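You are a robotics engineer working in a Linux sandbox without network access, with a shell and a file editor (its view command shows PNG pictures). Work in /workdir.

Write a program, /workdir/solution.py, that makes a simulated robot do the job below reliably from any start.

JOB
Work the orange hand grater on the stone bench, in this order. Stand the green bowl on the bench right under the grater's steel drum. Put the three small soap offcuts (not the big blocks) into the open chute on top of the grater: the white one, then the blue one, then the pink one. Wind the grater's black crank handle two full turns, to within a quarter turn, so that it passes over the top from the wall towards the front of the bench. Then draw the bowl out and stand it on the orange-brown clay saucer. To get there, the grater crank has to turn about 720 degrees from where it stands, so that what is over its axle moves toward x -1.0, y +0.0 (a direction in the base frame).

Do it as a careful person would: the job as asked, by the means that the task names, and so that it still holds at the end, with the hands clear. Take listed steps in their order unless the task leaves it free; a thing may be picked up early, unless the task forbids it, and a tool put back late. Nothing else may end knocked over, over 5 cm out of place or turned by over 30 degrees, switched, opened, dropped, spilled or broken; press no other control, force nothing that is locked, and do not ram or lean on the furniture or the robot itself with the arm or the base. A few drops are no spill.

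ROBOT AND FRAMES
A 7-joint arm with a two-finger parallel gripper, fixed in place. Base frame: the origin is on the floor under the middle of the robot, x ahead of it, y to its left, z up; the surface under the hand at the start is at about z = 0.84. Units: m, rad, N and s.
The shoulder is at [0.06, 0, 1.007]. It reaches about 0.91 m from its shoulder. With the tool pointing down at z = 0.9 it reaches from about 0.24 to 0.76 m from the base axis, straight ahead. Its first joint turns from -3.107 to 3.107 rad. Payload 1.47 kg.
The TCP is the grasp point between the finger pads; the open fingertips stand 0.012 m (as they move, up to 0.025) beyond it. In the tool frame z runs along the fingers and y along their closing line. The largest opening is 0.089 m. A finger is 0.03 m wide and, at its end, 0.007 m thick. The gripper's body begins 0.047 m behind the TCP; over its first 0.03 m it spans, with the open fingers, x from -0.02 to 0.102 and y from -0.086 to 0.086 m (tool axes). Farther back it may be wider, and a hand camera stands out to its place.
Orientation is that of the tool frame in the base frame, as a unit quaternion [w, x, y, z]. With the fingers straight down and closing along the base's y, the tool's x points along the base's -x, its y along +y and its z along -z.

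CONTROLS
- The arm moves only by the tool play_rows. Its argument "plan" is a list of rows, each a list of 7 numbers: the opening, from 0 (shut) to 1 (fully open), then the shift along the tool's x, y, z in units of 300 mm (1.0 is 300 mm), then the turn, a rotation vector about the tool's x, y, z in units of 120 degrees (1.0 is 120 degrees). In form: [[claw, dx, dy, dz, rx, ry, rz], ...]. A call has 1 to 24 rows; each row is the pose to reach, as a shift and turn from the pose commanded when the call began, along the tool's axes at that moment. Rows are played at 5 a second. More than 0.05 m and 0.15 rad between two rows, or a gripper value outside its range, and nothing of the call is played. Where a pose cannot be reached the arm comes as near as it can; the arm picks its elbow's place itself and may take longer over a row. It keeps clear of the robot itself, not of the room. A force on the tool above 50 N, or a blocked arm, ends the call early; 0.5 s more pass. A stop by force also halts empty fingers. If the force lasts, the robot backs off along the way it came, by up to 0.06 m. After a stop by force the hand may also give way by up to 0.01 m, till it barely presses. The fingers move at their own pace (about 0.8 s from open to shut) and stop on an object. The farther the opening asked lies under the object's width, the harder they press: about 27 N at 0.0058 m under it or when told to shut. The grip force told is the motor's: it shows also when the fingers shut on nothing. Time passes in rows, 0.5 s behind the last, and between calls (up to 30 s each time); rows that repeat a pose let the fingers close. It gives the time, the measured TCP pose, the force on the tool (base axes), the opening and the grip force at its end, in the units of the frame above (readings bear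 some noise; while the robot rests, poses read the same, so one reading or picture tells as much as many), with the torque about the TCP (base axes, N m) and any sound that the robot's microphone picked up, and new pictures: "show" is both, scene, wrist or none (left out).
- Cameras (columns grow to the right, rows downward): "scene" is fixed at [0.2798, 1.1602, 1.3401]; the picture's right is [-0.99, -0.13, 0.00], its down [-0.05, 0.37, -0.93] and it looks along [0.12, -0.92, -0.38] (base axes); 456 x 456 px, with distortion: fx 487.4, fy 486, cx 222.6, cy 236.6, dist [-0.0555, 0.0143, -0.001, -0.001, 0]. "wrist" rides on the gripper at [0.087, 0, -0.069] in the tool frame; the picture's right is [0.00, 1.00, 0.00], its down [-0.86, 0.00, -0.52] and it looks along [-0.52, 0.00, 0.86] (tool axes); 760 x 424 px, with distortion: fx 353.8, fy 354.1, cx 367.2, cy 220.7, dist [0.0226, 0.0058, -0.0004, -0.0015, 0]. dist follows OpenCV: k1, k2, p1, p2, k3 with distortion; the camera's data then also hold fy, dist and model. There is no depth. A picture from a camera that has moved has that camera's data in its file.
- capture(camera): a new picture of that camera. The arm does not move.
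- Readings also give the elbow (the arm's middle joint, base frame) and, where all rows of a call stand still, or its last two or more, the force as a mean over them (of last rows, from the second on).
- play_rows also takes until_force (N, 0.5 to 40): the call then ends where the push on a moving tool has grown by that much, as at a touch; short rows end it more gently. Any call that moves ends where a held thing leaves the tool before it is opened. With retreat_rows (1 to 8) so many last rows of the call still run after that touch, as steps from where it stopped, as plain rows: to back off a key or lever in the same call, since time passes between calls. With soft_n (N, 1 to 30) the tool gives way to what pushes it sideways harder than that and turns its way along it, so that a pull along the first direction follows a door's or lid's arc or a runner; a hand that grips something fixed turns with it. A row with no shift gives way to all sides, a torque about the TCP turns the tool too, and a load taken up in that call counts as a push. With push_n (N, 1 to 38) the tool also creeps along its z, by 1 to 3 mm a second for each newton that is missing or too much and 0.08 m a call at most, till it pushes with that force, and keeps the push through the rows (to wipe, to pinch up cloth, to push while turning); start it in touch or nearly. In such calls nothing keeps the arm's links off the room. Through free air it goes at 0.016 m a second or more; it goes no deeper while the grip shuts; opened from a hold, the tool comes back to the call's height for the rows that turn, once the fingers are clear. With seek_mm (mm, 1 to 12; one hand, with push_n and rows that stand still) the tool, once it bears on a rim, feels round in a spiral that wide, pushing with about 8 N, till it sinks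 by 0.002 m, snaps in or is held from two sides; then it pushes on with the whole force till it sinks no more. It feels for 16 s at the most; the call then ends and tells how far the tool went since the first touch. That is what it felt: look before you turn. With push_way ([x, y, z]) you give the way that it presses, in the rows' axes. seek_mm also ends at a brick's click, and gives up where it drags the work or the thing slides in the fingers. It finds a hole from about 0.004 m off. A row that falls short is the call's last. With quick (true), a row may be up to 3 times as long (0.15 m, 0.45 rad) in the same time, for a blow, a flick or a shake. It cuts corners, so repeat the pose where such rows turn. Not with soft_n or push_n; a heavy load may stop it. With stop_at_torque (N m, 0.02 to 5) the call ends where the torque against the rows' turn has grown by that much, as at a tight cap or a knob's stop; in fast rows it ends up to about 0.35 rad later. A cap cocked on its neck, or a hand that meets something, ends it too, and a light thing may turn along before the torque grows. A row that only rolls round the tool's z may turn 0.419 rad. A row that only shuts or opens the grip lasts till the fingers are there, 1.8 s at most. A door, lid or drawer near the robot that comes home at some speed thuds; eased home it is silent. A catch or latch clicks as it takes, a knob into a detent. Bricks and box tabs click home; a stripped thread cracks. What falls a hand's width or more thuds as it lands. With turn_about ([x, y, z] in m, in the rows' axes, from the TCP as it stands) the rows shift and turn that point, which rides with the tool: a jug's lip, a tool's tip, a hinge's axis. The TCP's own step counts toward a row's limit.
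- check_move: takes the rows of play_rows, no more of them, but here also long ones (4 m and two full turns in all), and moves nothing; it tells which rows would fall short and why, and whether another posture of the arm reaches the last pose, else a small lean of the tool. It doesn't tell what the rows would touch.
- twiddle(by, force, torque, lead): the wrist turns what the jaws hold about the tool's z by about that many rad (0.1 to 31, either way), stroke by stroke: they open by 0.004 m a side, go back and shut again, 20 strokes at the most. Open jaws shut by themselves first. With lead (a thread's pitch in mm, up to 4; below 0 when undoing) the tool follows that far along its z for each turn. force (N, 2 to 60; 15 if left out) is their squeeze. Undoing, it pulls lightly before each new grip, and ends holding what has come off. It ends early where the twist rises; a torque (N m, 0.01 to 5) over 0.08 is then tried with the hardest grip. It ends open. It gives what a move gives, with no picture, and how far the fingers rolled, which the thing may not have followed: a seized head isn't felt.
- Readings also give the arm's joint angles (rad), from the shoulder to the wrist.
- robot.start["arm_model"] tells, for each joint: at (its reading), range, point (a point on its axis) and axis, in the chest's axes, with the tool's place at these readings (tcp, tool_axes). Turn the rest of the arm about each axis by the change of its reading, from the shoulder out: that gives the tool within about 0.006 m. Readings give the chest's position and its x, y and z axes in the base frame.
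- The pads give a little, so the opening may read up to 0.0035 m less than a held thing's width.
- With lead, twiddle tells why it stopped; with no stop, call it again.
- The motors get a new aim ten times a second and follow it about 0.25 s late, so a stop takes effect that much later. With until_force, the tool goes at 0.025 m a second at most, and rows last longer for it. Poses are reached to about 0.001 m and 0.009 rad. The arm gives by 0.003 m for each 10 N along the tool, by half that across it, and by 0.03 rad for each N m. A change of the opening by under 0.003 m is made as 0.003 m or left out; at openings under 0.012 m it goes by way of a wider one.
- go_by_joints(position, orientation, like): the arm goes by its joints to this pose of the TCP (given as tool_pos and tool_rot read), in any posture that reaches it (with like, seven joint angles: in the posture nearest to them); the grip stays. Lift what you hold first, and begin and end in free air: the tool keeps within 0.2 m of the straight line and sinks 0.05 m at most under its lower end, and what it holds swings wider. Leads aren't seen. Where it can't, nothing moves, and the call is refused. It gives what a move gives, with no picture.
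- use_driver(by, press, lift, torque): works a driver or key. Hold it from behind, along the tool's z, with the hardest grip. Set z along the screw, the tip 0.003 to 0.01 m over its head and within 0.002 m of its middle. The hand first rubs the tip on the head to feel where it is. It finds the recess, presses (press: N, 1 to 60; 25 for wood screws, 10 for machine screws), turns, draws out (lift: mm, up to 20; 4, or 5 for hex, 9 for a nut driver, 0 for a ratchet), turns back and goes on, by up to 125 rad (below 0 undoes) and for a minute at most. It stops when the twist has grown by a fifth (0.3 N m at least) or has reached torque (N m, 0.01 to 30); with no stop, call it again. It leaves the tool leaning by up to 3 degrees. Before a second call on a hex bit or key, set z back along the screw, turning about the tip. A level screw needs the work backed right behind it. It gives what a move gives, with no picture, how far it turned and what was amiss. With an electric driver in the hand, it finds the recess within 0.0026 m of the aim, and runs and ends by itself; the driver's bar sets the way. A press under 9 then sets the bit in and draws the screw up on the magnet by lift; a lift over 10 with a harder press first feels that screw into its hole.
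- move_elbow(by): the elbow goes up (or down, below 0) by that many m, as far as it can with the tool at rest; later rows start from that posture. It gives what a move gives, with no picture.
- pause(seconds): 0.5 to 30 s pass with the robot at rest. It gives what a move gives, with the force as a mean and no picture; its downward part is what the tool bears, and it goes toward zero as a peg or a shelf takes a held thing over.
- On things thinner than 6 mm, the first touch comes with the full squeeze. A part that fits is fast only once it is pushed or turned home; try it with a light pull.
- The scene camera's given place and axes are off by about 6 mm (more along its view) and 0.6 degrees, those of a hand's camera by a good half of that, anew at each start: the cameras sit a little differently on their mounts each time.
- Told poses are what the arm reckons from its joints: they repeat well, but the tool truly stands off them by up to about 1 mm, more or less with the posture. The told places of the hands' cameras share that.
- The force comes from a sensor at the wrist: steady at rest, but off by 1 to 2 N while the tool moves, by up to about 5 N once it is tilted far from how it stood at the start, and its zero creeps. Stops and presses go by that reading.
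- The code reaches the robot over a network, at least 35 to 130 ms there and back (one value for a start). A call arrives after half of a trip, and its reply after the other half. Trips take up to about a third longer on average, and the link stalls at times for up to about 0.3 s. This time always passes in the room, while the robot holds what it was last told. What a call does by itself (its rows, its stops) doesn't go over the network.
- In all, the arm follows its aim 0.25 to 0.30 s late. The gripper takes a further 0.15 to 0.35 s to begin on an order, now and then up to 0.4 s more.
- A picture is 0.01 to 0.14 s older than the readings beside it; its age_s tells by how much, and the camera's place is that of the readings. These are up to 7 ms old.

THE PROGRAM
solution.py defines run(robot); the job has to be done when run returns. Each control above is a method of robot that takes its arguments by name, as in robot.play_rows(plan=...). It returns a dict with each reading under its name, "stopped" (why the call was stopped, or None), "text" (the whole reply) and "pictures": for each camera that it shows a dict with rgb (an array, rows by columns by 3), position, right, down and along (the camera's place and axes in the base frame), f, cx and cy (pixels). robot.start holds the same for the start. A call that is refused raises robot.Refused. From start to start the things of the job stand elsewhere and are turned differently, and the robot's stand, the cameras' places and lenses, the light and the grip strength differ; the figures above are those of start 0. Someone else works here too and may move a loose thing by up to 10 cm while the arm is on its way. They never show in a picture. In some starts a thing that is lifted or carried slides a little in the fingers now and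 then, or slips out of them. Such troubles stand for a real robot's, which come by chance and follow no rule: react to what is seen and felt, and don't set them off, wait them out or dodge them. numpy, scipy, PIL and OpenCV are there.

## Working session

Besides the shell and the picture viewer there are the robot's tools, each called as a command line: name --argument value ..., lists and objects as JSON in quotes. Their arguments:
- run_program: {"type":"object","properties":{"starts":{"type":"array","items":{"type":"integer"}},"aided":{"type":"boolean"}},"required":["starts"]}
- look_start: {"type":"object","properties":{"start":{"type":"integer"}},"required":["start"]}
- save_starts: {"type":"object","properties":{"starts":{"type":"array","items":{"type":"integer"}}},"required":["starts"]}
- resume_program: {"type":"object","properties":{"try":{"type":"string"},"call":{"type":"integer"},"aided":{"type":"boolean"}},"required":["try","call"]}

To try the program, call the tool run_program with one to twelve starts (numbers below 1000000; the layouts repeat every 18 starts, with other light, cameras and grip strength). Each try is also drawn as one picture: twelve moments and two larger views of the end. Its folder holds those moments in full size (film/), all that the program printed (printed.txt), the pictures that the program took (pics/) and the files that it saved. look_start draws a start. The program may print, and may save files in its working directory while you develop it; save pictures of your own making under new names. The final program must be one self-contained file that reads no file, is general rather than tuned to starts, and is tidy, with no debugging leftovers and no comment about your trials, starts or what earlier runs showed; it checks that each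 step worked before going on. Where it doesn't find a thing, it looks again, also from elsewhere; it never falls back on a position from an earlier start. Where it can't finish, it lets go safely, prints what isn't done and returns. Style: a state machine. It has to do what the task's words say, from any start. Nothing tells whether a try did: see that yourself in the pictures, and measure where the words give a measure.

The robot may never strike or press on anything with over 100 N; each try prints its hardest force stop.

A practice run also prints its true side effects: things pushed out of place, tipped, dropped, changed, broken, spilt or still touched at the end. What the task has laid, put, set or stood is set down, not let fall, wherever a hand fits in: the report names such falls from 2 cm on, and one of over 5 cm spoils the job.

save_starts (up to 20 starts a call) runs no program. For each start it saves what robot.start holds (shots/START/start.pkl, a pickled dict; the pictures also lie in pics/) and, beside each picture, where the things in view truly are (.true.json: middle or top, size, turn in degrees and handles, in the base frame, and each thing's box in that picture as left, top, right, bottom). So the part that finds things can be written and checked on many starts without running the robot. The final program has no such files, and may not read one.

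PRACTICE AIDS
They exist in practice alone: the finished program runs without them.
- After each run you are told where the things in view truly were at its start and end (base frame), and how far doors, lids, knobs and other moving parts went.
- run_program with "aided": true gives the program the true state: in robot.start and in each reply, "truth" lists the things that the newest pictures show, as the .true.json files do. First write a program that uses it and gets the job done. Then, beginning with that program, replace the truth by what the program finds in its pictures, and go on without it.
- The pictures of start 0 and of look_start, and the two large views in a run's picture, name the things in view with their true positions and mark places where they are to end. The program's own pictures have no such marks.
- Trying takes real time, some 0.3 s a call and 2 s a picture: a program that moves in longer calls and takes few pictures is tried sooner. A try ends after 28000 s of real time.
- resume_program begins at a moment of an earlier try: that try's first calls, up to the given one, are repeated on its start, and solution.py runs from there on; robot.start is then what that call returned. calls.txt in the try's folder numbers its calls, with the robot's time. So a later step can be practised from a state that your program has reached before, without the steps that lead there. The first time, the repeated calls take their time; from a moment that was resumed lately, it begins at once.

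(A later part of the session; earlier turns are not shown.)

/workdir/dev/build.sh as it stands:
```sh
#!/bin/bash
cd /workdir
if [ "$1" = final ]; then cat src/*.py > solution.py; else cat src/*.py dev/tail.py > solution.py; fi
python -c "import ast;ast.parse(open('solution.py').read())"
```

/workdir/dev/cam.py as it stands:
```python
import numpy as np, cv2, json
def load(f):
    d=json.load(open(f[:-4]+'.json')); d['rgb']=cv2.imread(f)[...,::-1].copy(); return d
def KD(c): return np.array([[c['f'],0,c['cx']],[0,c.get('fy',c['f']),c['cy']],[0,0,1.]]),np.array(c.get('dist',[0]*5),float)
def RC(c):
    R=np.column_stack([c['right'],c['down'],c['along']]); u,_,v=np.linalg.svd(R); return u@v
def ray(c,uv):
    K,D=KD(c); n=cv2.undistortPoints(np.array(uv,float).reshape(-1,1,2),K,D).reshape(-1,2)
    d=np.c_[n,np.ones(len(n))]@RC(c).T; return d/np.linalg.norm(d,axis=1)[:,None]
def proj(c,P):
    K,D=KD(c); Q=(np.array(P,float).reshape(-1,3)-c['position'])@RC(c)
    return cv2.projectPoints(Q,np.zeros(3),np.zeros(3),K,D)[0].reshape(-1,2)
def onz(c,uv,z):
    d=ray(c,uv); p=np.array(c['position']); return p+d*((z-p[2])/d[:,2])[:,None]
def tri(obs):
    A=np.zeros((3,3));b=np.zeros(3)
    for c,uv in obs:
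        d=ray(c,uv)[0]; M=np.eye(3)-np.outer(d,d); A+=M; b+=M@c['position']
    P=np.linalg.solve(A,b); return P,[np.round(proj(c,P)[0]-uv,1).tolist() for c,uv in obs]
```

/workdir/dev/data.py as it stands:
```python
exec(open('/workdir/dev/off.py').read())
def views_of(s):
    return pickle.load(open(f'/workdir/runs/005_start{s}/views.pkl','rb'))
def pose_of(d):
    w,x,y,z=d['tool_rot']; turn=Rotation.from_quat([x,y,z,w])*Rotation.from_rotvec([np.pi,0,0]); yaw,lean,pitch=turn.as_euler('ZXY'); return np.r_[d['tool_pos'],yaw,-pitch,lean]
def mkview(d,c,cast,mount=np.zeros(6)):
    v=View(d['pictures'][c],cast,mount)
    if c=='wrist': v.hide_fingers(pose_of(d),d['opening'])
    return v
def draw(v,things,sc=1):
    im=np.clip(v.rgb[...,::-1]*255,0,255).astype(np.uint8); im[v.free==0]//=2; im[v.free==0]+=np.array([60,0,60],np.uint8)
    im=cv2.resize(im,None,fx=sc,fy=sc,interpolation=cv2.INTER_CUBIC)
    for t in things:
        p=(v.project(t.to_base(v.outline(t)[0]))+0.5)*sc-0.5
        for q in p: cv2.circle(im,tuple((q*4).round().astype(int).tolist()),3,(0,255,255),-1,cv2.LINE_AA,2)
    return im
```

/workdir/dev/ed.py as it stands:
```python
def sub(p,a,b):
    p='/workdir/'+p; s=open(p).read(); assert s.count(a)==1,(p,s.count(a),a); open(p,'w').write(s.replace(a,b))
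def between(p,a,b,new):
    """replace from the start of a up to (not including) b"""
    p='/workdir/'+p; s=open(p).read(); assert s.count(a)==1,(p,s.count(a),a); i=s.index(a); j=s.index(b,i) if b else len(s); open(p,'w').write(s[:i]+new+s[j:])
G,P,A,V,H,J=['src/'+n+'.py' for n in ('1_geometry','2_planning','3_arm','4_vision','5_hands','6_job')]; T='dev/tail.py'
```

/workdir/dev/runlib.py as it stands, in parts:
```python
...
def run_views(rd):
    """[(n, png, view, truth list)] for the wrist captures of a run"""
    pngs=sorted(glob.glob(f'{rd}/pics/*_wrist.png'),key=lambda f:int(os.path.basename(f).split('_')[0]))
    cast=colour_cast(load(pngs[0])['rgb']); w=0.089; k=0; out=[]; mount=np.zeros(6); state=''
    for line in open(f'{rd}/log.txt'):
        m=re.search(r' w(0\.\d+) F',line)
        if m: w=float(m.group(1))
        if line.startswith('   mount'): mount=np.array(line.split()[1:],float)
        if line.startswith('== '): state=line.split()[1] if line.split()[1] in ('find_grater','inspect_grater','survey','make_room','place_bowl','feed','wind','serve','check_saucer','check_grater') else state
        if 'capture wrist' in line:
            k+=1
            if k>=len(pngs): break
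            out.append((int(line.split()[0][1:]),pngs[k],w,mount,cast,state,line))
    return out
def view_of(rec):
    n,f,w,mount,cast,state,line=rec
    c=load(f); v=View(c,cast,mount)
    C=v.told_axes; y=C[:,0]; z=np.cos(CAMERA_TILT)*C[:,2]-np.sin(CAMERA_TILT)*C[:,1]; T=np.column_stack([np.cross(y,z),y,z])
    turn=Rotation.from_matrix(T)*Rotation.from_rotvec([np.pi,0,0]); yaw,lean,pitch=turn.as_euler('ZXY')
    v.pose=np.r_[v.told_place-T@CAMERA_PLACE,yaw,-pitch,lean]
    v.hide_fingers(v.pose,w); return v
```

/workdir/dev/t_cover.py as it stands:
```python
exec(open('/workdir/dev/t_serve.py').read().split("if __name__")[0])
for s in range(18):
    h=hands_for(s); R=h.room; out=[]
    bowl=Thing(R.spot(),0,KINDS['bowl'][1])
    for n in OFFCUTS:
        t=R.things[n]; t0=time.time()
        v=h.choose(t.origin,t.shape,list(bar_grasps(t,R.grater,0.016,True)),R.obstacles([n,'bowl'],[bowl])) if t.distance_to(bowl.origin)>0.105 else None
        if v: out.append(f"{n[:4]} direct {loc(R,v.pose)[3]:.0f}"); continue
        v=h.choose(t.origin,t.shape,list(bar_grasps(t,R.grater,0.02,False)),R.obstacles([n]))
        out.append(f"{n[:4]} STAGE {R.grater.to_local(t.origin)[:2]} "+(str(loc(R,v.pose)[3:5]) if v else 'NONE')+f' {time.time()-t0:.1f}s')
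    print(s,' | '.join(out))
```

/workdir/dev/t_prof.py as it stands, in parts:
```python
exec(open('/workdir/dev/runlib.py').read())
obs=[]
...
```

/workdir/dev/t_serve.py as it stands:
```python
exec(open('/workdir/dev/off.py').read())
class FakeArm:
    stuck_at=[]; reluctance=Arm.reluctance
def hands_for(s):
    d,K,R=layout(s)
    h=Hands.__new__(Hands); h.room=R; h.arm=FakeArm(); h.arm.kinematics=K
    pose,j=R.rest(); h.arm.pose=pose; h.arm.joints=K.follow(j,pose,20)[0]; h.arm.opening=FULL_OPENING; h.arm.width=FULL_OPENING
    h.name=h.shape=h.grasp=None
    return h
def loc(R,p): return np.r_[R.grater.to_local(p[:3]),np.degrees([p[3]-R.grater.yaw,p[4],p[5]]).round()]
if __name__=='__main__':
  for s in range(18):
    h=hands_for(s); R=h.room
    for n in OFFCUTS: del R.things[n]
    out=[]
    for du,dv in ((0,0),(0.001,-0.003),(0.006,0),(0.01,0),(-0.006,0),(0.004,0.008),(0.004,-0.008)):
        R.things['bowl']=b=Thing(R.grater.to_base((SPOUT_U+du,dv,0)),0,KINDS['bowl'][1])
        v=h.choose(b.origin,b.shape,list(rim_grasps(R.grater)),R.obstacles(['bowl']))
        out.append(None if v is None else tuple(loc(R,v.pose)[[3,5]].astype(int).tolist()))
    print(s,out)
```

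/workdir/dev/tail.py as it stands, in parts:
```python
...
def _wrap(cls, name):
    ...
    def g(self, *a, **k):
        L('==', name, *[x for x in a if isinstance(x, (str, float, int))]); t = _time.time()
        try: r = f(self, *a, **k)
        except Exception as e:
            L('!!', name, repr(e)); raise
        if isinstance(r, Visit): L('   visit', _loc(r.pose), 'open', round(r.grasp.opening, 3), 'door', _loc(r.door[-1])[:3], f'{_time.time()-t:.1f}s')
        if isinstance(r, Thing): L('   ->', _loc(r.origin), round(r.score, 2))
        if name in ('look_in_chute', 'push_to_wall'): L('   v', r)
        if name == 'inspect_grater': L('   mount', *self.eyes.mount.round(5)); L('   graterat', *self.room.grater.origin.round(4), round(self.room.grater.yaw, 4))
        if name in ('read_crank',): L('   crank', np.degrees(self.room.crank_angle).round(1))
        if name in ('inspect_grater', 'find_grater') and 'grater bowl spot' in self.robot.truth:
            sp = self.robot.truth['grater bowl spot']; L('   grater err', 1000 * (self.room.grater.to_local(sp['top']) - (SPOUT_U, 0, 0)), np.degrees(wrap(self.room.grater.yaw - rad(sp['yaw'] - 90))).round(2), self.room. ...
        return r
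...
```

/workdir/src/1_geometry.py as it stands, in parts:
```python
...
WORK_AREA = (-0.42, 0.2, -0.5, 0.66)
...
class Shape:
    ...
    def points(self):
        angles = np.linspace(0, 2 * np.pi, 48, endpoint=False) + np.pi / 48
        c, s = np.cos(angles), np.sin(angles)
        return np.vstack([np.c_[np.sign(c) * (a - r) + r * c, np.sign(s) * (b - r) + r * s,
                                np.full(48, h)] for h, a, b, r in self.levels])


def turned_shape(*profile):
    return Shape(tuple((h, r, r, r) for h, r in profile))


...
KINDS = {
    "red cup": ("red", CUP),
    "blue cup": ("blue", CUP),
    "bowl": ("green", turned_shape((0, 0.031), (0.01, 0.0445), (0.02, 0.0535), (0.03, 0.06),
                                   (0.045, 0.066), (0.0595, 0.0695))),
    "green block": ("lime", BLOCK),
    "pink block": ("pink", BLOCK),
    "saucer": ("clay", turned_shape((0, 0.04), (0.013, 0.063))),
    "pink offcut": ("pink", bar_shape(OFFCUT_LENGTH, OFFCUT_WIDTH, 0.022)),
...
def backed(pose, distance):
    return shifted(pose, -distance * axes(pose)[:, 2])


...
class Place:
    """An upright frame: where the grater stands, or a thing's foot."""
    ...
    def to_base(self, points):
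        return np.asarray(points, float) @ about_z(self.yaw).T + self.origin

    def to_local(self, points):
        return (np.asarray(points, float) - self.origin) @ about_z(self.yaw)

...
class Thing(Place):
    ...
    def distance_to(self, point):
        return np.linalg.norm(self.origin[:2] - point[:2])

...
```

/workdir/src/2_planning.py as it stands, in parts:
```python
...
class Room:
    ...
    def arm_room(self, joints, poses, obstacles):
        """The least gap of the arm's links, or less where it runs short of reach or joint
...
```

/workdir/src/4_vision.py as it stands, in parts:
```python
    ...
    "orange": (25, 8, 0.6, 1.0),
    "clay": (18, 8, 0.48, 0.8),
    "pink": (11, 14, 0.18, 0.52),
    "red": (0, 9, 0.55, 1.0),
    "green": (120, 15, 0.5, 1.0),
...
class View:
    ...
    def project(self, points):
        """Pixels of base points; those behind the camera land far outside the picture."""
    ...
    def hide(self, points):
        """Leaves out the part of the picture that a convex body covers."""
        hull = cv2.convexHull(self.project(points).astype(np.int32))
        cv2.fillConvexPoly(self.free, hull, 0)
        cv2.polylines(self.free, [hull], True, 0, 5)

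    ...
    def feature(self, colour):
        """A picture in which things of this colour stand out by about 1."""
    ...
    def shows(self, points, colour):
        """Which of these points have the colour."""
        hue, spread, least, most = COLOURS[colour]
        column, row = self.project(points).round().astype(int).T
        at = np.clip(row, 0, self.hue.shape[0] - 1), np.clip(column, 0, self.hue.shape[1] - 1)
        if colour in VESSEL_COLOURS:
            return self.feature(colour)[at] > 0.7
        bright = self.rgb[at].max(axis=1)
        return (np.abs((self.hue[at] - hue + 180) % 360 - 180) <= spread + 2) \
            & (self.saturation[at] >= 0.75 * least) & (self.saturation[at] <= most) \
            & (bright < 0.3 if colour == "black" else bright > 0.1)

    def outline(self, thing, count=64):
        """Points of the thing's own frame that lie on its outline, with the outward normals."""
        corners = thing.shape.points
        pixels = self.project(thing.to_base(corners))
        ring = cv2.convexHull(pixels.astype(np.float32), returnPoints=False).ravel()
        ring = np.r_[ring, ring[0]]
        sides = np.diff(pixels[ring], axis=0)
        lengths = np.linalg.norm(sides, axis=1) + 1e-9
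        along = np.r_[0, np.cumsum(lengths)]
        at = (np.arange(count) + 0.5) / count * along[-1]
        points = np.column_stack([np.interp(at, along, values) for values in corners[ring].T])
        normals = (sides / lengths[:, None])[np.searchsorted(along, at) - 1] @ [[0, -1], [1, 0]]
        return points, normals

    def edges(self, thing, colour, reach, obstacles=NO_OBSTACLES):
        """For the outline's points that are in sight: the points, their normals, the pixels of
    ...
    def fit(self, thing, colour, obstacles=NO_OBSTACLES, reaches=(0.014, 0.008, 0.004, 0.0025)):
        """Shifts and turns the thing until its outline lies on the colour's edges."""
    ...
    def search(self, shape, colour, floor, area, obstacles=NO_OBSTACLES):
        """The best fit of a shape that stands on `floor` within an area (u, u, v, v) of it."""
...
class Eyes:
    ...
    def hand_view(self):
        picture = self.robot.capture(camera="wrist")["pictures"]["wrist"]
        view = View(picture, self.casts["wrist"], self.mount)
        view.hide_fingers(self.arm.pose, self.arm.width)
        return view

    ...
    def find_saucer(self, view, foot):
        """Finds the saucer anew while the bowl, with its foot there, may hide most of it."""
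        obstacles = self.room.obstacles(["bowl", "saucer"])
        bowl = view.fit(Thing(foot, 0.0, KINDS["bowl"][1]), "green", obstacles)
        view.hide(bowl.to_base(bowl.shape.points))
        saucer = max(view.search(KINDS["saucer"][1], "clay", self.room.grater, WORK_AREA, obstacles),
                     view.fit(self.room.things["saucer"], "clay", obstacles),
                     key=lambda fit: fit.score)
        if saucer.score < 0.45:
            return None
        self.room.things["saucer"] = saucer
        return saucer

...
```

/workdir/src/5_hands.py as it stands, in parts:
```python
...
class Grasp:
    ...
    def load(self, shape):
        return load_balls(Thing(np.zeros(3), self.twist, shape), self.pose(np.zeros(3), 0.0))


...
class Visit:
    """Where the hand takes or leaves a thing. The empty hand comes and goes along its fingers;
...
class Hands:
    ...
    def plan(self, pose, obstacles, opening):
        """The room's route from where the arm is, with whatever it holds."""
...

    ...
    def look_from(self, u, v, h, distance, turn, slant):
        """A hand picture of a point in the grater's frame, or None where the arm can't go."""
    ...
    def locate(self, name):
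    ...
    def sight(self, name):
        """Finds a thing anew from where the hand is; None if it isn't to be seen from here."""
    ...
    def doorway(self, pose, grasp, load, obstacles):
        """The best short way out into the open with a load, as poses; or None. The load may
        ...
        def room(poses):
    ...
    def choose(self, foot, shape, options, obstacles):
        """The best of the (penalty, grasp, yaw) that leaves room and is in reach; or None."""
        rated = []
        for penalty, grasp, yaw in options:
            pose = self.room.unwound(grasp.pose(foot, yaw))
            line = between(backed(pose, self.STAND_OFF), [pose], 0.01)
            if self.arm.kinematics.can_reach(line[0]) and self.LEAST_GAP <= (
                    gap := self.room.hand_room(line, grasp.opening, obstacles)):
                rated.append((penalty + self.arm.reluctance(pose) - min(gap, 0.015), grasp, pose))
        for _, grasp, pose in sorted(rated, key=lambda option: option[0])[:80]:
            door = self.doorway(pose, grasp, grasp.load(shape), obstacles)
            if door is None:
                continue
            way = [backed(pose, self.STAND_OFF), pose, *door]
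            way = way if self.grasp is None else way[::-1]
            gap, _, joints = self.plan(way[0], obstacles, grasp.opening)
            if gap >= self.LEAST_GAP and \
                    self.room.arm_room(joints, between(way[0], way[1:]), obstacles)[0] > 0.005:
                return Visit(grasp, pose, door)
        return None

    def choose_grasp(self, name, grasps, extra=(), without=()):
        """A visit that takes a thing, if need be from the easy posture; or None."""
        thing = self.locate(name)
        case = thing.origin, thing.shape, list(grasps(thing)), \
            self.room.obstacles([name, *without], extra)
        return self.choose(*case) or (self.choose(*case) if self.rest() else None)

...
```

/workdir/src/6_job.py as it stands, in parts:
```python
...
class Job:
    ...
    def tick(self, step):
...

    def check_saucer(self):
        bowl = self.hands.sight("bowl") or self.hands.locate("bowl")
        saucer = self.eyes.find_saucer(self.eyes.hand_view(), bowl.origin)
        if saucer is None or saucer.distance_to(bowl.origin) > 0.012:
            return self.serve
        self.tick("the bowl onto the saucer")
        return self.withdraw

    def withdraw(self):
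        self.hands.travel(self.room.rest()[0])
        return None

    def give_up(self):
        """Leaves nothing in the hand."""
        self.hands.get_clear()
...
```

View /tmp/sauc.png

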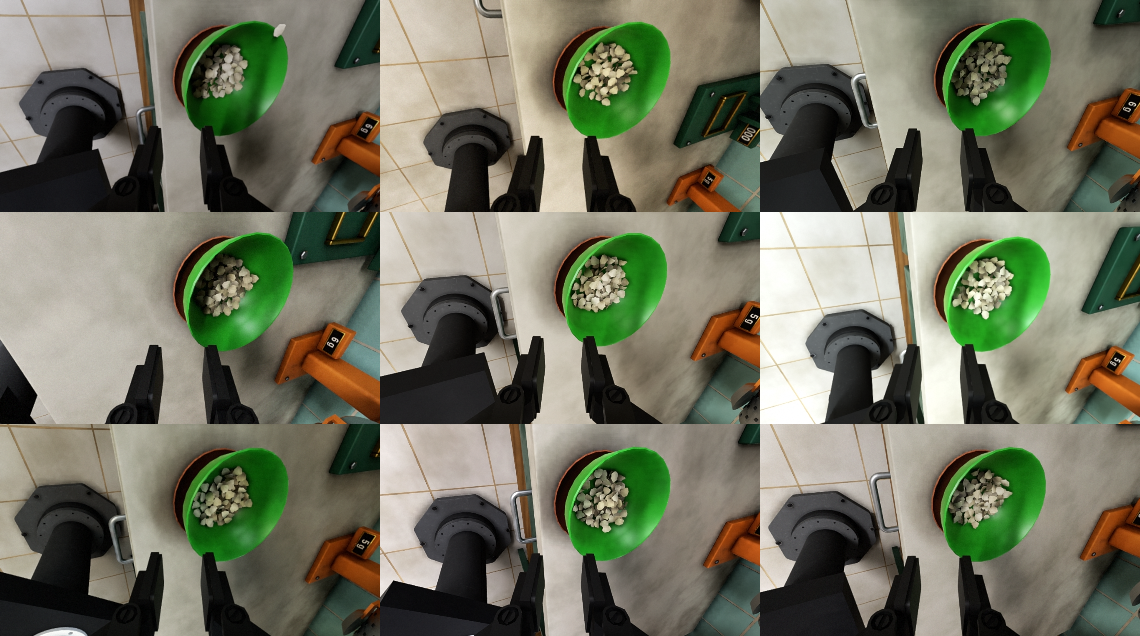

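```bash
cd /workdir && cat > /tmp/e2.py <<'E'
exec(open('/workdir/dev/ed.py').read())
between(H,'        for _, grasp, pose in sorted(rated','    def choose_grasp','''        tight = None
        for _, grasp, pose in sorted(rated, key=lambda option: option[0])[:80]:
            door = self.doorway(pose, grasp, grasp.load(shape), obstacles)
            if door is None:
                continue
            way = [backed(pose, self.STAND_OFF), pose, *door]
            way = way if self.grasp is None else way[::-1]
            gap, _, joints = self.plan(way[0], obstacles, grasp.opening)
            if gap < self.LEAST_GAP:
                continue
            gap, _ = self.room.arm_room(joints, between(way[0], way[1:]), obstacles)
            if gap > 0.008:
                return Visit(grasp, pose, door)
            if gap > 0 and tight is None:
                tight = Visit(grasp, pose, door)
        return tight

''')
sub(V,'''    "clay": (18, 8, 0.48, 0.8),
''','''    "clay": (18, 8, 0.48, 0.8),
    "shaded clay": (8, 22, 0.42, 1.0),
''')
between(V,'        saucer = max(view.search(KINDS["saucer"][1]','        if saucer.score < 0.45','''        known = self.room.things["saucer"]
        saucer = max(view.search(known.shape, "clay", self.room.grater, WORK_AREA, obstacles),
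                     view.fit(known, "clay", obstacles), view.fit(known, "shaded clay", obstacles),
                     key=lambda fit: fit.score)
''')
E
python /tmp/e2.py; cat > dev/t_sauc.py <<'E'
exec(open('/workdir/dev/runlib.py').read())
for rd in sorted(glob.glob('runs/01[89]_*')):
    L=open(rd+'/log.txt').read().split('\n')
    g=[l for l in L if 'graterat' in l][0].split()[1:]; G=Place(np.array(g[:3],float),float(g[3]))
    recs=run_views(rd)
    for r in recs:
        i=L.index(r[6].rstrip('\n'))
        if not L[i+1].startswith('== find_saucer'): continue
        tr={m[0]:np.array(m[1].split(),float) for m in re.findall(r'(\w+)\[([^\]]*)\]',r[6])}
        if 'saucer' not in tr: print(rd,'no saucer in truth'); continue
        v=view_of(r)
        bowl=v.fit(Thing(G.to_base(tr['bowl']-(0,0,0.03)),0,KINDS['bowl'][1]),'green'); v.hide(bowl.to_base(bowl.shape.points))
        true=G.to_base(tr['saucer']*(1,1,0)); out=[]
        for c in ('clay','shaded clay'):
            s=v.fit(Thing(true+(0.003,-0.002,0),0,KINDS['saucer'][1]),c); out.append(f'{c} {s.score:.2f} err {1000*s.distance_to(true):.1f}')
        print(rd[5:],r[0],r[5],out)
        if r[5]=='check_saucer' and '43' in rd and r[0]>260: break
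E
python dev/t_sauc.py
```

```text
018_start44 327 serve ['clay 0.69 err 3.0', 'shaded clay 0.70 err 3.1']
018_start44 335 check_saucer ['clay 0.68 err 3.3', 'shaded clay 0.70 err 3.4']
018_start45 246 serve ['clay 0.67 err 2.8', 'shaded clay 0.71 err 2.9']
018_start45 254 check_saucer ['clay 0.43 err 3.2', 'shaded clay 0.47 err 3.3']
018_start45 264 serve ['clay 0.71 err 2.8', 'shaded clay 0.74 err 2.8']
018_start45 272 check_saucer ['clay 0.56 err 3.4', 'shaded clay 0.56 err 3.5']
018_start48 327 serve ['clay 0.73 err 4.6', 'shaded clay 0.75 err 4.6']
018_start48 335 check_saucer ['clay 0.31 err 4.8', 'shaded clay 0.31 err 4.9']
018_start48 345 serve ['clay 0.74 err 4.5', 'shaded clay 0.74 err 4.6']
018_start48 353 check_saucer ['clay 0.34 err 5.0', 'shaded clay 0.35 err 5.1']
018_start48 363 serve ['clay 0.73 err 5.0', 'shaded clay 0.73 err 5.0']
018_start48 371 check_saucer ['clay 0.35 err 4.8', 'shaded clay 0.35 err 4.9']
018_start48 381 serve ['clay 0.75 err 4.6', 'shaded clay 0.75 err 4.7']
018_start48 389 check_saucer ['clay 0.35 err 4.9', 'shaded clay 0.35 err 5.0']
018_start48 399 serve ['clay 0.74 err 4.7', 'shaded clay 0.74 err 4.7']
018_start48 407 check_saucer ['clay 0.34 err 4.9', 'shaded clay 0.34 err 4.9']
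018_start48 417 serve ['clay 0.73 err 4.5', 'shaded clay 0.74 err 4.6']
018_start48 425 check_saucer ['clay 0.29 err 4.9', 'shaded clay 0.29 err 5.0']
018_start48 435 serve ['clay 0.75 err 4.5', 'shaded clay 0.75 err 4.5']
018_start48 443 check_saucer ['clay 0.00 err 3.6', 'shaded clay 0.00 err 3.6']
018_start49 233 serve ['clay 0.74 err 0.7', 'shaded clay 0.75 err 0.8']
018_start49 241 check_saucer ['clay 0.56 err 0.9', 'shaded clay 0.56 err 0.9']Traceback (most recent call last):
  File "/workdir/dev/t_sauc.py", line 4, in <module>
    g=[l for l in L if 'graterat' in l][0].split()[1:]; G=Place(np.array(g[:3],float),float(g[3]))
      ~~~~~~~~~~~~~~~~~~~~~~~~~~~~~~~~~^^^
IndexError: list index out of range
```

```bash
cd /workdir && cat > dev/t_sauc2.py <<'E'
exec(open('/workdir/dev/runlib.py').read())
from PIL import Image
ims=[]
for rd in ('runs/018_start48','runs/019_start43','runs/018_start45'):
    L=open(rd+'/log.txt').read().split('\n')
    g=[l for l in L if 'graterat' in l][0].split()[1:]; G=Place(np.array(g[:3],float),float(g[3]))
    for r in run_views(rd):
        i=L.index(r[6].rstrip('\n'))
        if not L[i+1].startswith('== find_saucer') or r[5]!='check_saucer': continue
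        tr={m[0]:np.array(m[1].split(),float) for m in re.findall(r'(\w+)\[([^\]]*)\]',r[6])}
        v=view_of(r)
        bowl=v.fit(Thing(G.to_base(tr['bowl']-(0,0,0.03)),0,KINDS['bowl'][1]),'green'); v.hide(bowl.to_base(bowl.shape.points))
        true=G.to_base(tr['saucer']*(1,1,0))
        s=v.fit(Thing(true+(0.003,-0.002,0),0,KINDS['saucer'][1]),'shaded clay')
        pts,n,found,steps=v.edges(s,'shaded clay',0.0018); print(len(pts),steps.round(1),s.score, G.to_local(s.origin),tr['saucer'],tr['bowl'])
        im=cv2.resize(np.array(Image.open(r[1]).convert('RGB')),None,fx=3,fy=3,interpolation=cv2.INTER_CUBIC)
        for p in v.project(s.to_base(pts)): cv2.circle(im,tuple(((p+0.5)*3).astype(int)),2,(0,255,255),-1)
        for p in v.project(Thing(true,0,s.shape).to_base(s.shape.points[48:])): cv2.circle(im,tuple(((p+0.5)*3).astype(int)),1,(255,0,255),-1)
        c=(v.project(true)*3).astype(int); ims.append(im[max(0,c[1]-300):,c[0]-250:c[0]+200][:560]); break
Image.fromarray(np.hstack(ims)).save('/tmp/sauc.png')
E
python dev/t_sauc2.py; grep -h -A14 '"drip dish"' shots/12/*wrist*.true.json shots/12/pics/*wrist*.true.json 2>/dev/null | tr -d ' \n' | cut -c1-400
```

```text
27 [0.9 0.9 0.9 0.8 0.8 0.9 0.8 0.8 0.8 0.8 0.8 0.8 0.8 0.8 0.9 0.8 0.8 0.9 0.9 0.9 0.9 0.9 0.9 0.9 0.9 0.9 0.9] 0.3110167351947328 [-0.252  0.189  0.   ] [-0.249  0.185  0.007] [-0.248  0.188  0.034]
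30 [0.8 0.8 0.8 0.8 0.9 0.7 0.6 0.7 0.9 0.8 0.7 0.7 0.6 0.6 0.9 0.7 0.8 0.7 0.9 0.9 0.8 0.8 0.9 0.9 0.9 0.8 0.8 0.9 0.8 0.9] 0.27817786360546026 [-0.271  0.225  0.   ] [-0.27   0.225  0.008] [-0.267  0.224  0.035]
28 [0.8 0.7 0.8 0.8 0.8 0.8 0.7 0.7 0.7 0.7 0.9 0.7 0.9 0.7 0.9 0.8 0.9 0.8 0.9 0.8 0.9 0.8 0.9 0.7 0.8 0.8 0.8 0.8] 0.4673425952378491 [-0.287  0.456  0.   ] [-0.284  0.454  0.007] [-0.282  0.457  0.034]
{"time_s":0.0,"things":[{"name":"gratingbowl","centre":[0.362,0.157,0.87],"size":[0.14,0.136,0.061],"yaw":-65.0,"tilt":0,"foot_top_z":[0.84,0.901],"box":[199,146,296,233]},{"name":"graterbowlspot","top":[0.646,0.22,0.84],"size":[0.16,0.16],"yaw":90.0},{"name":"soapoffcut","centre":[0.555,0.105,0.848],"size":[0.05,0.034,0.016],"yaw":88.0,"tilt":0,"foot_top_z":[0.84,0.856],"box":[232,264,260,282]},{
```

View /tmp/sauc.png

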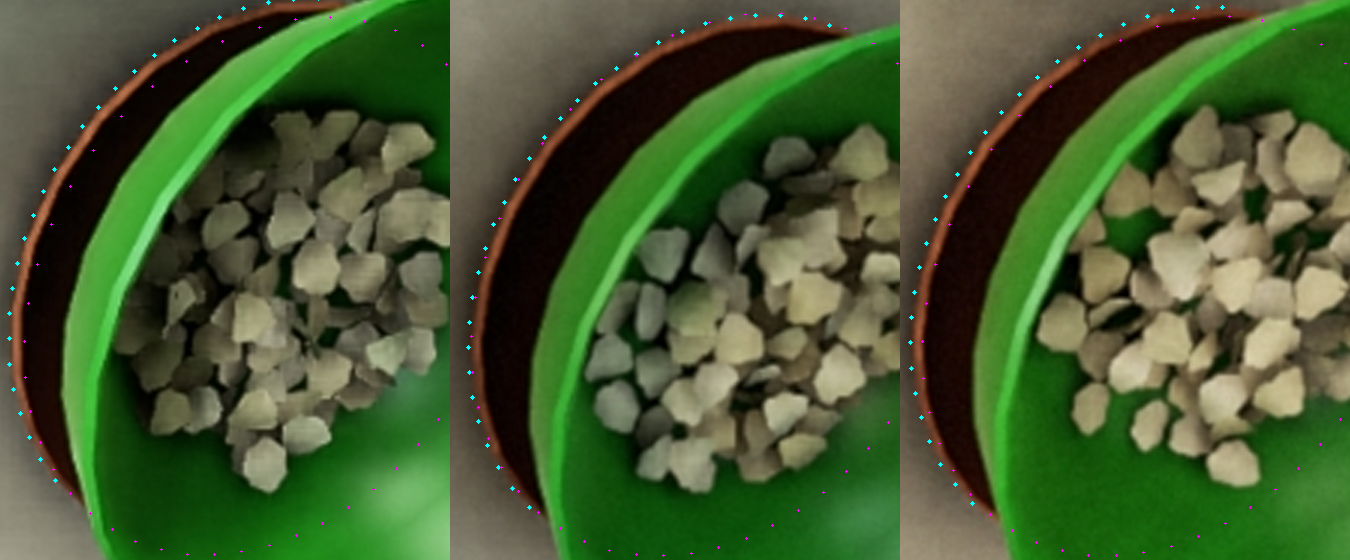

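```bash
cd /workdir && python - <<'E'
import json,glob
for f in sorted(glob.glob('shots/*/**/*.true.json',recursive=True))[:12]:
    for t in json.load(open(f))['things']:
        if t['name']=='drip dish': print(f,t)
E
cat > dev/t_sauc3.py <<'E'
exec(open('/workdir/dev/runlib.py').read())
cases=[]
for rd in ('018_start44','018_start45','018_start48','018_start49','019_start37','019_start42','019_start43','019_start46','019_start51','019_start53'):
    rd='runs/'+rd
    L=open(rd+'/log.txt').read().split('\n')
    g=[l for l in L if 'graterat' in l][0].split()[1:]; G=Place(np.array(g[:3],float),float(g[3]))
    k=Counter()
    for r in run_views(rd):
        i=L.index(r[6].rstrip('\n'))
        tr={m[0]:np.array(m[1].split(),float) for m in re.findall(r'(\w+)\[([^\]]*)\]',r[6])}
        if 'saucer' not in tr or r[5] in ('find_grater','inspect_grater'): continue
        part=L[i+1].startswith('== find_saucer')
        if not part and not any(l.startswith('   see saucer') and ' s1.00' in l for l in L[i+1:i+3]): continue
        k[part]+=1
        if k[part]>2: continue
        v=view_of(r)
        if part:
            bowl=v.fit(Thing(G.to_base(tr['bowl']-(0,0,0.03)),0,KINDS['bowl'][1]),'green'); v.hide(bowl.to_base(bowl.shape.points))
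        v.feature('clay'); v.rgb=v.rgb.astype(np.float16)
        cases.append((part,v,G.to_base(tr['saucer']*(1,1,0))))
print(len(cases))
for r0,h,r1 in itertools.product((0.03,0.04),(0.009,0.013,0.016),(0.063,0.065,0.067)):
    sh=turned_shape((0,r0),(h,r1)); e={0:[],1:[]}
    for part,v,true in cases:
        s=v.fit(Thing(true,0,sh),'clay'); d=(v.told_place-true)[:2]; d/=np.linalg.norm(d)
        e[part].append((1000*(s.origin-true)[:2]@d,1000*s.distance_to(true),s.score))
    print(r0,h,r1,'full',np.mean(e[0],0),'part',np.mean(e[1],0))
E
python dev/t_sauc3.py
```

```text
shots/0/pics/000_scene.true.json {'name': 'drip dish', 'centre': [0.363, 0.538, 0.847], 'size': [0.128, 0.125, 0.014], 'yaw': 167.0, 'tilt': 0, 'foot_top_z': [0.84, 0.854], 'box': [185, 352, 267, 407]}
shots/0/pics/000_wrist.true.json {'name': 'drip dish', 'centre': [0.363, 0.538, 0.847], 'size': [0.128, 0.125, 0.014], 'yaw': 167.0, 'tilt': 0, 'foot_top_z': [0.84, 0.854], 'box': [760, 106, 778, 161]}
shots/1/pics/000_scene.true.json {'name': 'drip dish', 'centre': [0.353, 0.418, 0.847], 'size': [0.128, 0.125, 0.014], 'yaw': -153.0, 'tilt': 0, 'foot_top_z': [0.84, 0.854], 'box': [233, 316, 301, 360]}
shots/1/pics/000_wrist.true.json {'name': 'drip dish', 'centre': [0.353, 0.418, 0.847], 'size': [0.128, 0.125, 0.014], 'yaw': -153.0, 'tilt': 0, 'foot_top_z': [0.84, 0.854], 'box': [467, 105, 554, 186]}
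shots/10/pics/000_scene.true.json {'name': 'drip dish', 'centre': [0.544, 0.095, 0.847], 'size': [0.128, 0.125, 0.014], 'yaw': 169.0, 'tilt': 0, 'foot_top_z': [0.84, 0.854], 'box': [273, 331, 339, 375]}
shots/10/pics/000_wrist.true.json {'name': 'drip dish', 'centre': [0.544, 0.095, 0.847], 'size': [0.128, 0.125, 0.014], 'yaw': 169.0, 'tilt': 0, 'foot_top_z': [0.84, 0.854], 'box': [521, 250, 592, 302]}
shots/11/pics/000_scene.true.json {'name': 'drip dish', 'centre': [0.358, 0.47, 0.847], 'size': [0.128, 0.125, 0.014], 'yaw': -175.0, 'tilt': 0, 'foot_top_z': [0.84, 0.854], 'box': [211, 343, 283, 394]}
shots/11/pics/000_wrist.true.json {'name': 'drip dish', 'centre': [0.358, 0.47, 0.847], 'size': [0.128, 0.125, 0.014], 'yaw': -175.0, 'tilt': 0, 'foot_top_z': [0.84, 0.854], 'box': [668, 56, 775, 149]}
shots/12/pics/000_scene.true.json {'name': 'drip dish', 'centre': [0.428, 0.408, 0.847], 'size': [0.128, 0.125, 0.014], 'yaw': -84.0, 'tilt': 0, 'foot_top_z': [0.84, 0.854], 'box': [151, 259, 200, 283]}
shots/12/pics/000_wrist.true.json {'name': 'drip dish', 'centre': [0.428, 0.408, 0.847], 'size': [0.128, 0.125, 0.014], 'yaw': -84.0, 'tilt': 0, 'foot_top_z': [0.84, 0.854], 'box': [375, 182, 450, 247]}
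shots/13/pics/000_scene.true.json {'name': 'drip dish', 'centre': [0.534, 0.44, 0.847], 'size': [0.128, 0.125, 0.014], 'yaw': 90.0, 'tilt': 0, 'foot_top_z': [0.84, 0.854], 'box': [157, 336, 222, 372]}
shots/13/pics/000_wrist.true.json {'name': 'drip dish', 'centre': [0.534, 0.44, 0.847], 'size': [0.128, 0.125, 0.014], 'yaw': 90.0, 'tilt': 0, 'foot_top_z': [0.84, 0.854], 'box': [571, 178, 653, 245]}
37
0.03 0.009 0.063 full [-0.033  2.226  0.984] part [0.551 1.456 0.621]
0.03 0.009 0.065 full [0.243 2.286 0.997] part [-1.788  2.179  0.632]
0.03 0.009 0.067 full [0.4   2.659 0.951] part [-4.034  4.151  0.617]
0.03 0.013 0.063 full [1.589 2.638 0.999] part [2.044 2.24  0.62 ]
0.03 0.013 0.065 full [1.766 2.819 0.995] part [-0.238  1.421  0.622]
0.03 0.013 0.067 full [1.869 3.486 0.744] part [-2.4    2.726  0.58 ]
0.03 0.016 0.063 full [2.759 3.408 0.998] part [3.177 3.297 0.616]
0.03 0.016 0.065 full [2.94  3.639 0.995] part [0.976 1.737 0.605]
0.03 0.016 0.067 full [2.803 4.494 0.594] part [-1.149  2.     0.498]
0.04 0.009 0.063 full [-0.033  2.226  0.984] part [0.551 1.456 0.621]
0.04 0.009 0.065 full [0.243 2.286 0.997] part [-1.788  2.179  0.632]
0.04 0.009 0.067 full [0.4   2.659 0.951] part [-4.034  4.151  0.617]
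0.04 0.013 0.063 full [1.589 2.638 0.999] part [2.044 2.24  0.62 ]
0.04 0.013 0.065 full [1.766 2.819 0.995] part [-0.238  1.421  0.622]
0.04 0.013 0.067 full [1.869 3.486 0.744] part [-2.4    2.726  0.58 ]
0.04 0.016 0.063 full [2.759 3.408 0.998] part [3.177 3.297 0.616]
0.04 0.016 0.065 full [2.94  3.639 0.995] part [0.976 1.737 0.605]
0.04 0.016 0.067 full [2.803 4.494 0.594] part [-1.149  2.     0.498]
```

```bash
cd /workdir && cat > /tmp/e3.py <<'E'
exec(open('/workdir/dev/ed.py').read())
sub(G,'turned_shape((0, 0.04), (0.013, 0.063))','turned_shape((0, 0.04), (0.012, 0.0645))')
sub(V,'''    "shaded clay": (8, 22, 0.42, 1.0),
''','''    "shaded clay": (12, 15, 0.48, 1.0),
''')
between(V,'        bright = self.rgb[at].max(axis=1)\n        return (np.abs','    def outline','''        bright = self.rgb[at].max(axis=1)
        if colour == "black":
            return bright < 0.3
        tinted = (np.abs((self.hue[at] - hue + 180) % 360 - 180) <= spread + 2) \\
            & (self.saturation[at] >= 0.75 * least) & (self.saturation[at] <= most)
        return tinted | (bright < 0.15) if colour == "shaded clay" else tinted & (bright > 0.1)

''')
sub(V,'''                     view.fit(known, "clay", obstacles), view.fit(known, "shaded clay", obstacles),
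                     key=lambda fit: fit.score)''','''                     view.fit(known, "shaded clay", obstacles), key=lambda fit: fit.score)''')
between(J,'    def check_saucer(self):','    def withdraw','''    def check_saucer(self):
        """Looks for the saucer's rim under the bowl, if need be from other sides."""
        bowl = self.hands.sight("bowl") or self.hands.locate("bowl")
        u, v, _ = self.room.grater.to_local(bowl.origin)
        views = itertools.chain([self.eyes.hand_view()], (
            self.hands.look_from(u, v, 0, 0.27, turn, 35) for turn in (90, -90, 45, -45, 0)))
        saucer = next(filter(None, (self.eyes.find_saucer(view, bowl.origin)
                                    for view in views if view)), None)
        if saucer is None or saucer.distance_to(bowl.origin) > 0.012:
            return self.serve
        self.tick("the bowl onto the saucer")
        return self.withdraw

''')
E
python /tmp/e3.py; sed -i "s/for rd in sorted(glob.glob('runs\/01\[89\]_\*')):/for rd in ['runs\/'+x for x in ('018_start44','018_start45','018_start48','018_start49','019_start37','019_start42','019_start43','019_start46','019_start51')]:/" dev/t_sauc.py; python dev/t_sauc.py | awk '{k=$1 $3; if (c[k]++<2) print}'
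```

```text
018_start44 327 serve ['clay 0.69 err 1.2', 'shaded clay 0.69 err 1.2']
018_start44 335 check_saucer ['clay 0.66 err 1.6', 'shaded clay 0.68 err 1.5']
018_start45 246 serve ['clay 0.66 err 0.7', 'shaded clay 0.67 err 0.7']
018_start45 254 check_saucer ['clay 0.43 err 1.0', 'shaded clay 0.71 err 1.0']
018_start45 264 serve ['clay 0.65 err 0.7', 'shaded clay 0.67 err 0.7']
018_start45 272 check_saucer ['clay 0.54 err 1.2', 'shaded clay 0.71 err 1.2']
018_start48 327 serve ['clay 0.71 err 2.5', 'shaded clay 0.72 err 2.5']
018_start48 335 check_saucer ['clay 0.32 err 2.8', 'shaded clay 0.70 err 2.8']
018_start48 345 serve ['clay 0.74 err 2.4', 'shaded clay 0.74 err 2.4']
018_start48 353 check_saucer ['clay 0.38 err 3.0', 'shaded clay 0.70 err 3.0']
018_start49 233 serve ['clay 0.74 err 1.8', 'shaded clay 0.75 err 1.8']
018_start49 241 check_saucer ['clay 0.64 err 1.9', 'shaded clay 0.71 err 1.9']
019_start37 230 serve ['clay 0.74 err 1.0', 'shaded clay 0.74 err 1.0']
019_start37 238 check_saucer ['clay 0.63 err 0.9', 'shaded clay 0.70 err 0.9']
019_start42 270 serve ['clay 0.69 err 0.1', 'shaded clay 0.69 err 0.2']
019_start42 278 check_saucer ['clay 0.69 err 0.6', 'shaded clay 0.69 err 0.6']
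019_start43 218 serve ['clay 0.68 err 1.9', 'shaded clay 0.69 err 1.9']
019_start43 226 check_saucer ['clay 0.28 err 1.9', 'shaded clay 0.71 err 1.9']
019_start43 237 serve ['clay 0.68 err 2.0', 'shaded clay 0.74 err 2.0']
019_start43 245 check_saucer ['clay 0.35 err 1.7', 'shaded clay 0.71 err 1.7']
019_start46 232 serve ['clay 0.73 err 0.6', 'shaded clay 0.73 err 0.7']
019_start46 240 check_saucer ['clay 0.50 err 1.0', 'shaded clay 0.71 err 1.0']
019_start51 274 serve ['clay 0.74 err 1.7', 'shaded clay 0.74 err 1.7']
019_start51 282 check_saucer ['clay 0.68 err 1.6', 'shaded clay 0.70 err 1.5']
```

```bash
cd /workdir && python dev/t_cover.py | grep -c NONE; python dev/t_cover.py | tail -1; dev/build.sh && awk 'length>100 {print FILENAME": "FNR": "length}' src/*.py
```

```text
0
17 whit STAGE [0.046 0.214] [87.  0.] 1.1s | blue direct -40 | pink direct -6
src/2_planning.py: 192: 101
src/5_hands.py: 195: 105
src/5_hands.py: 199: 104
src/6_job.py: 19: 101
src/6_job.py: 329: 102
```

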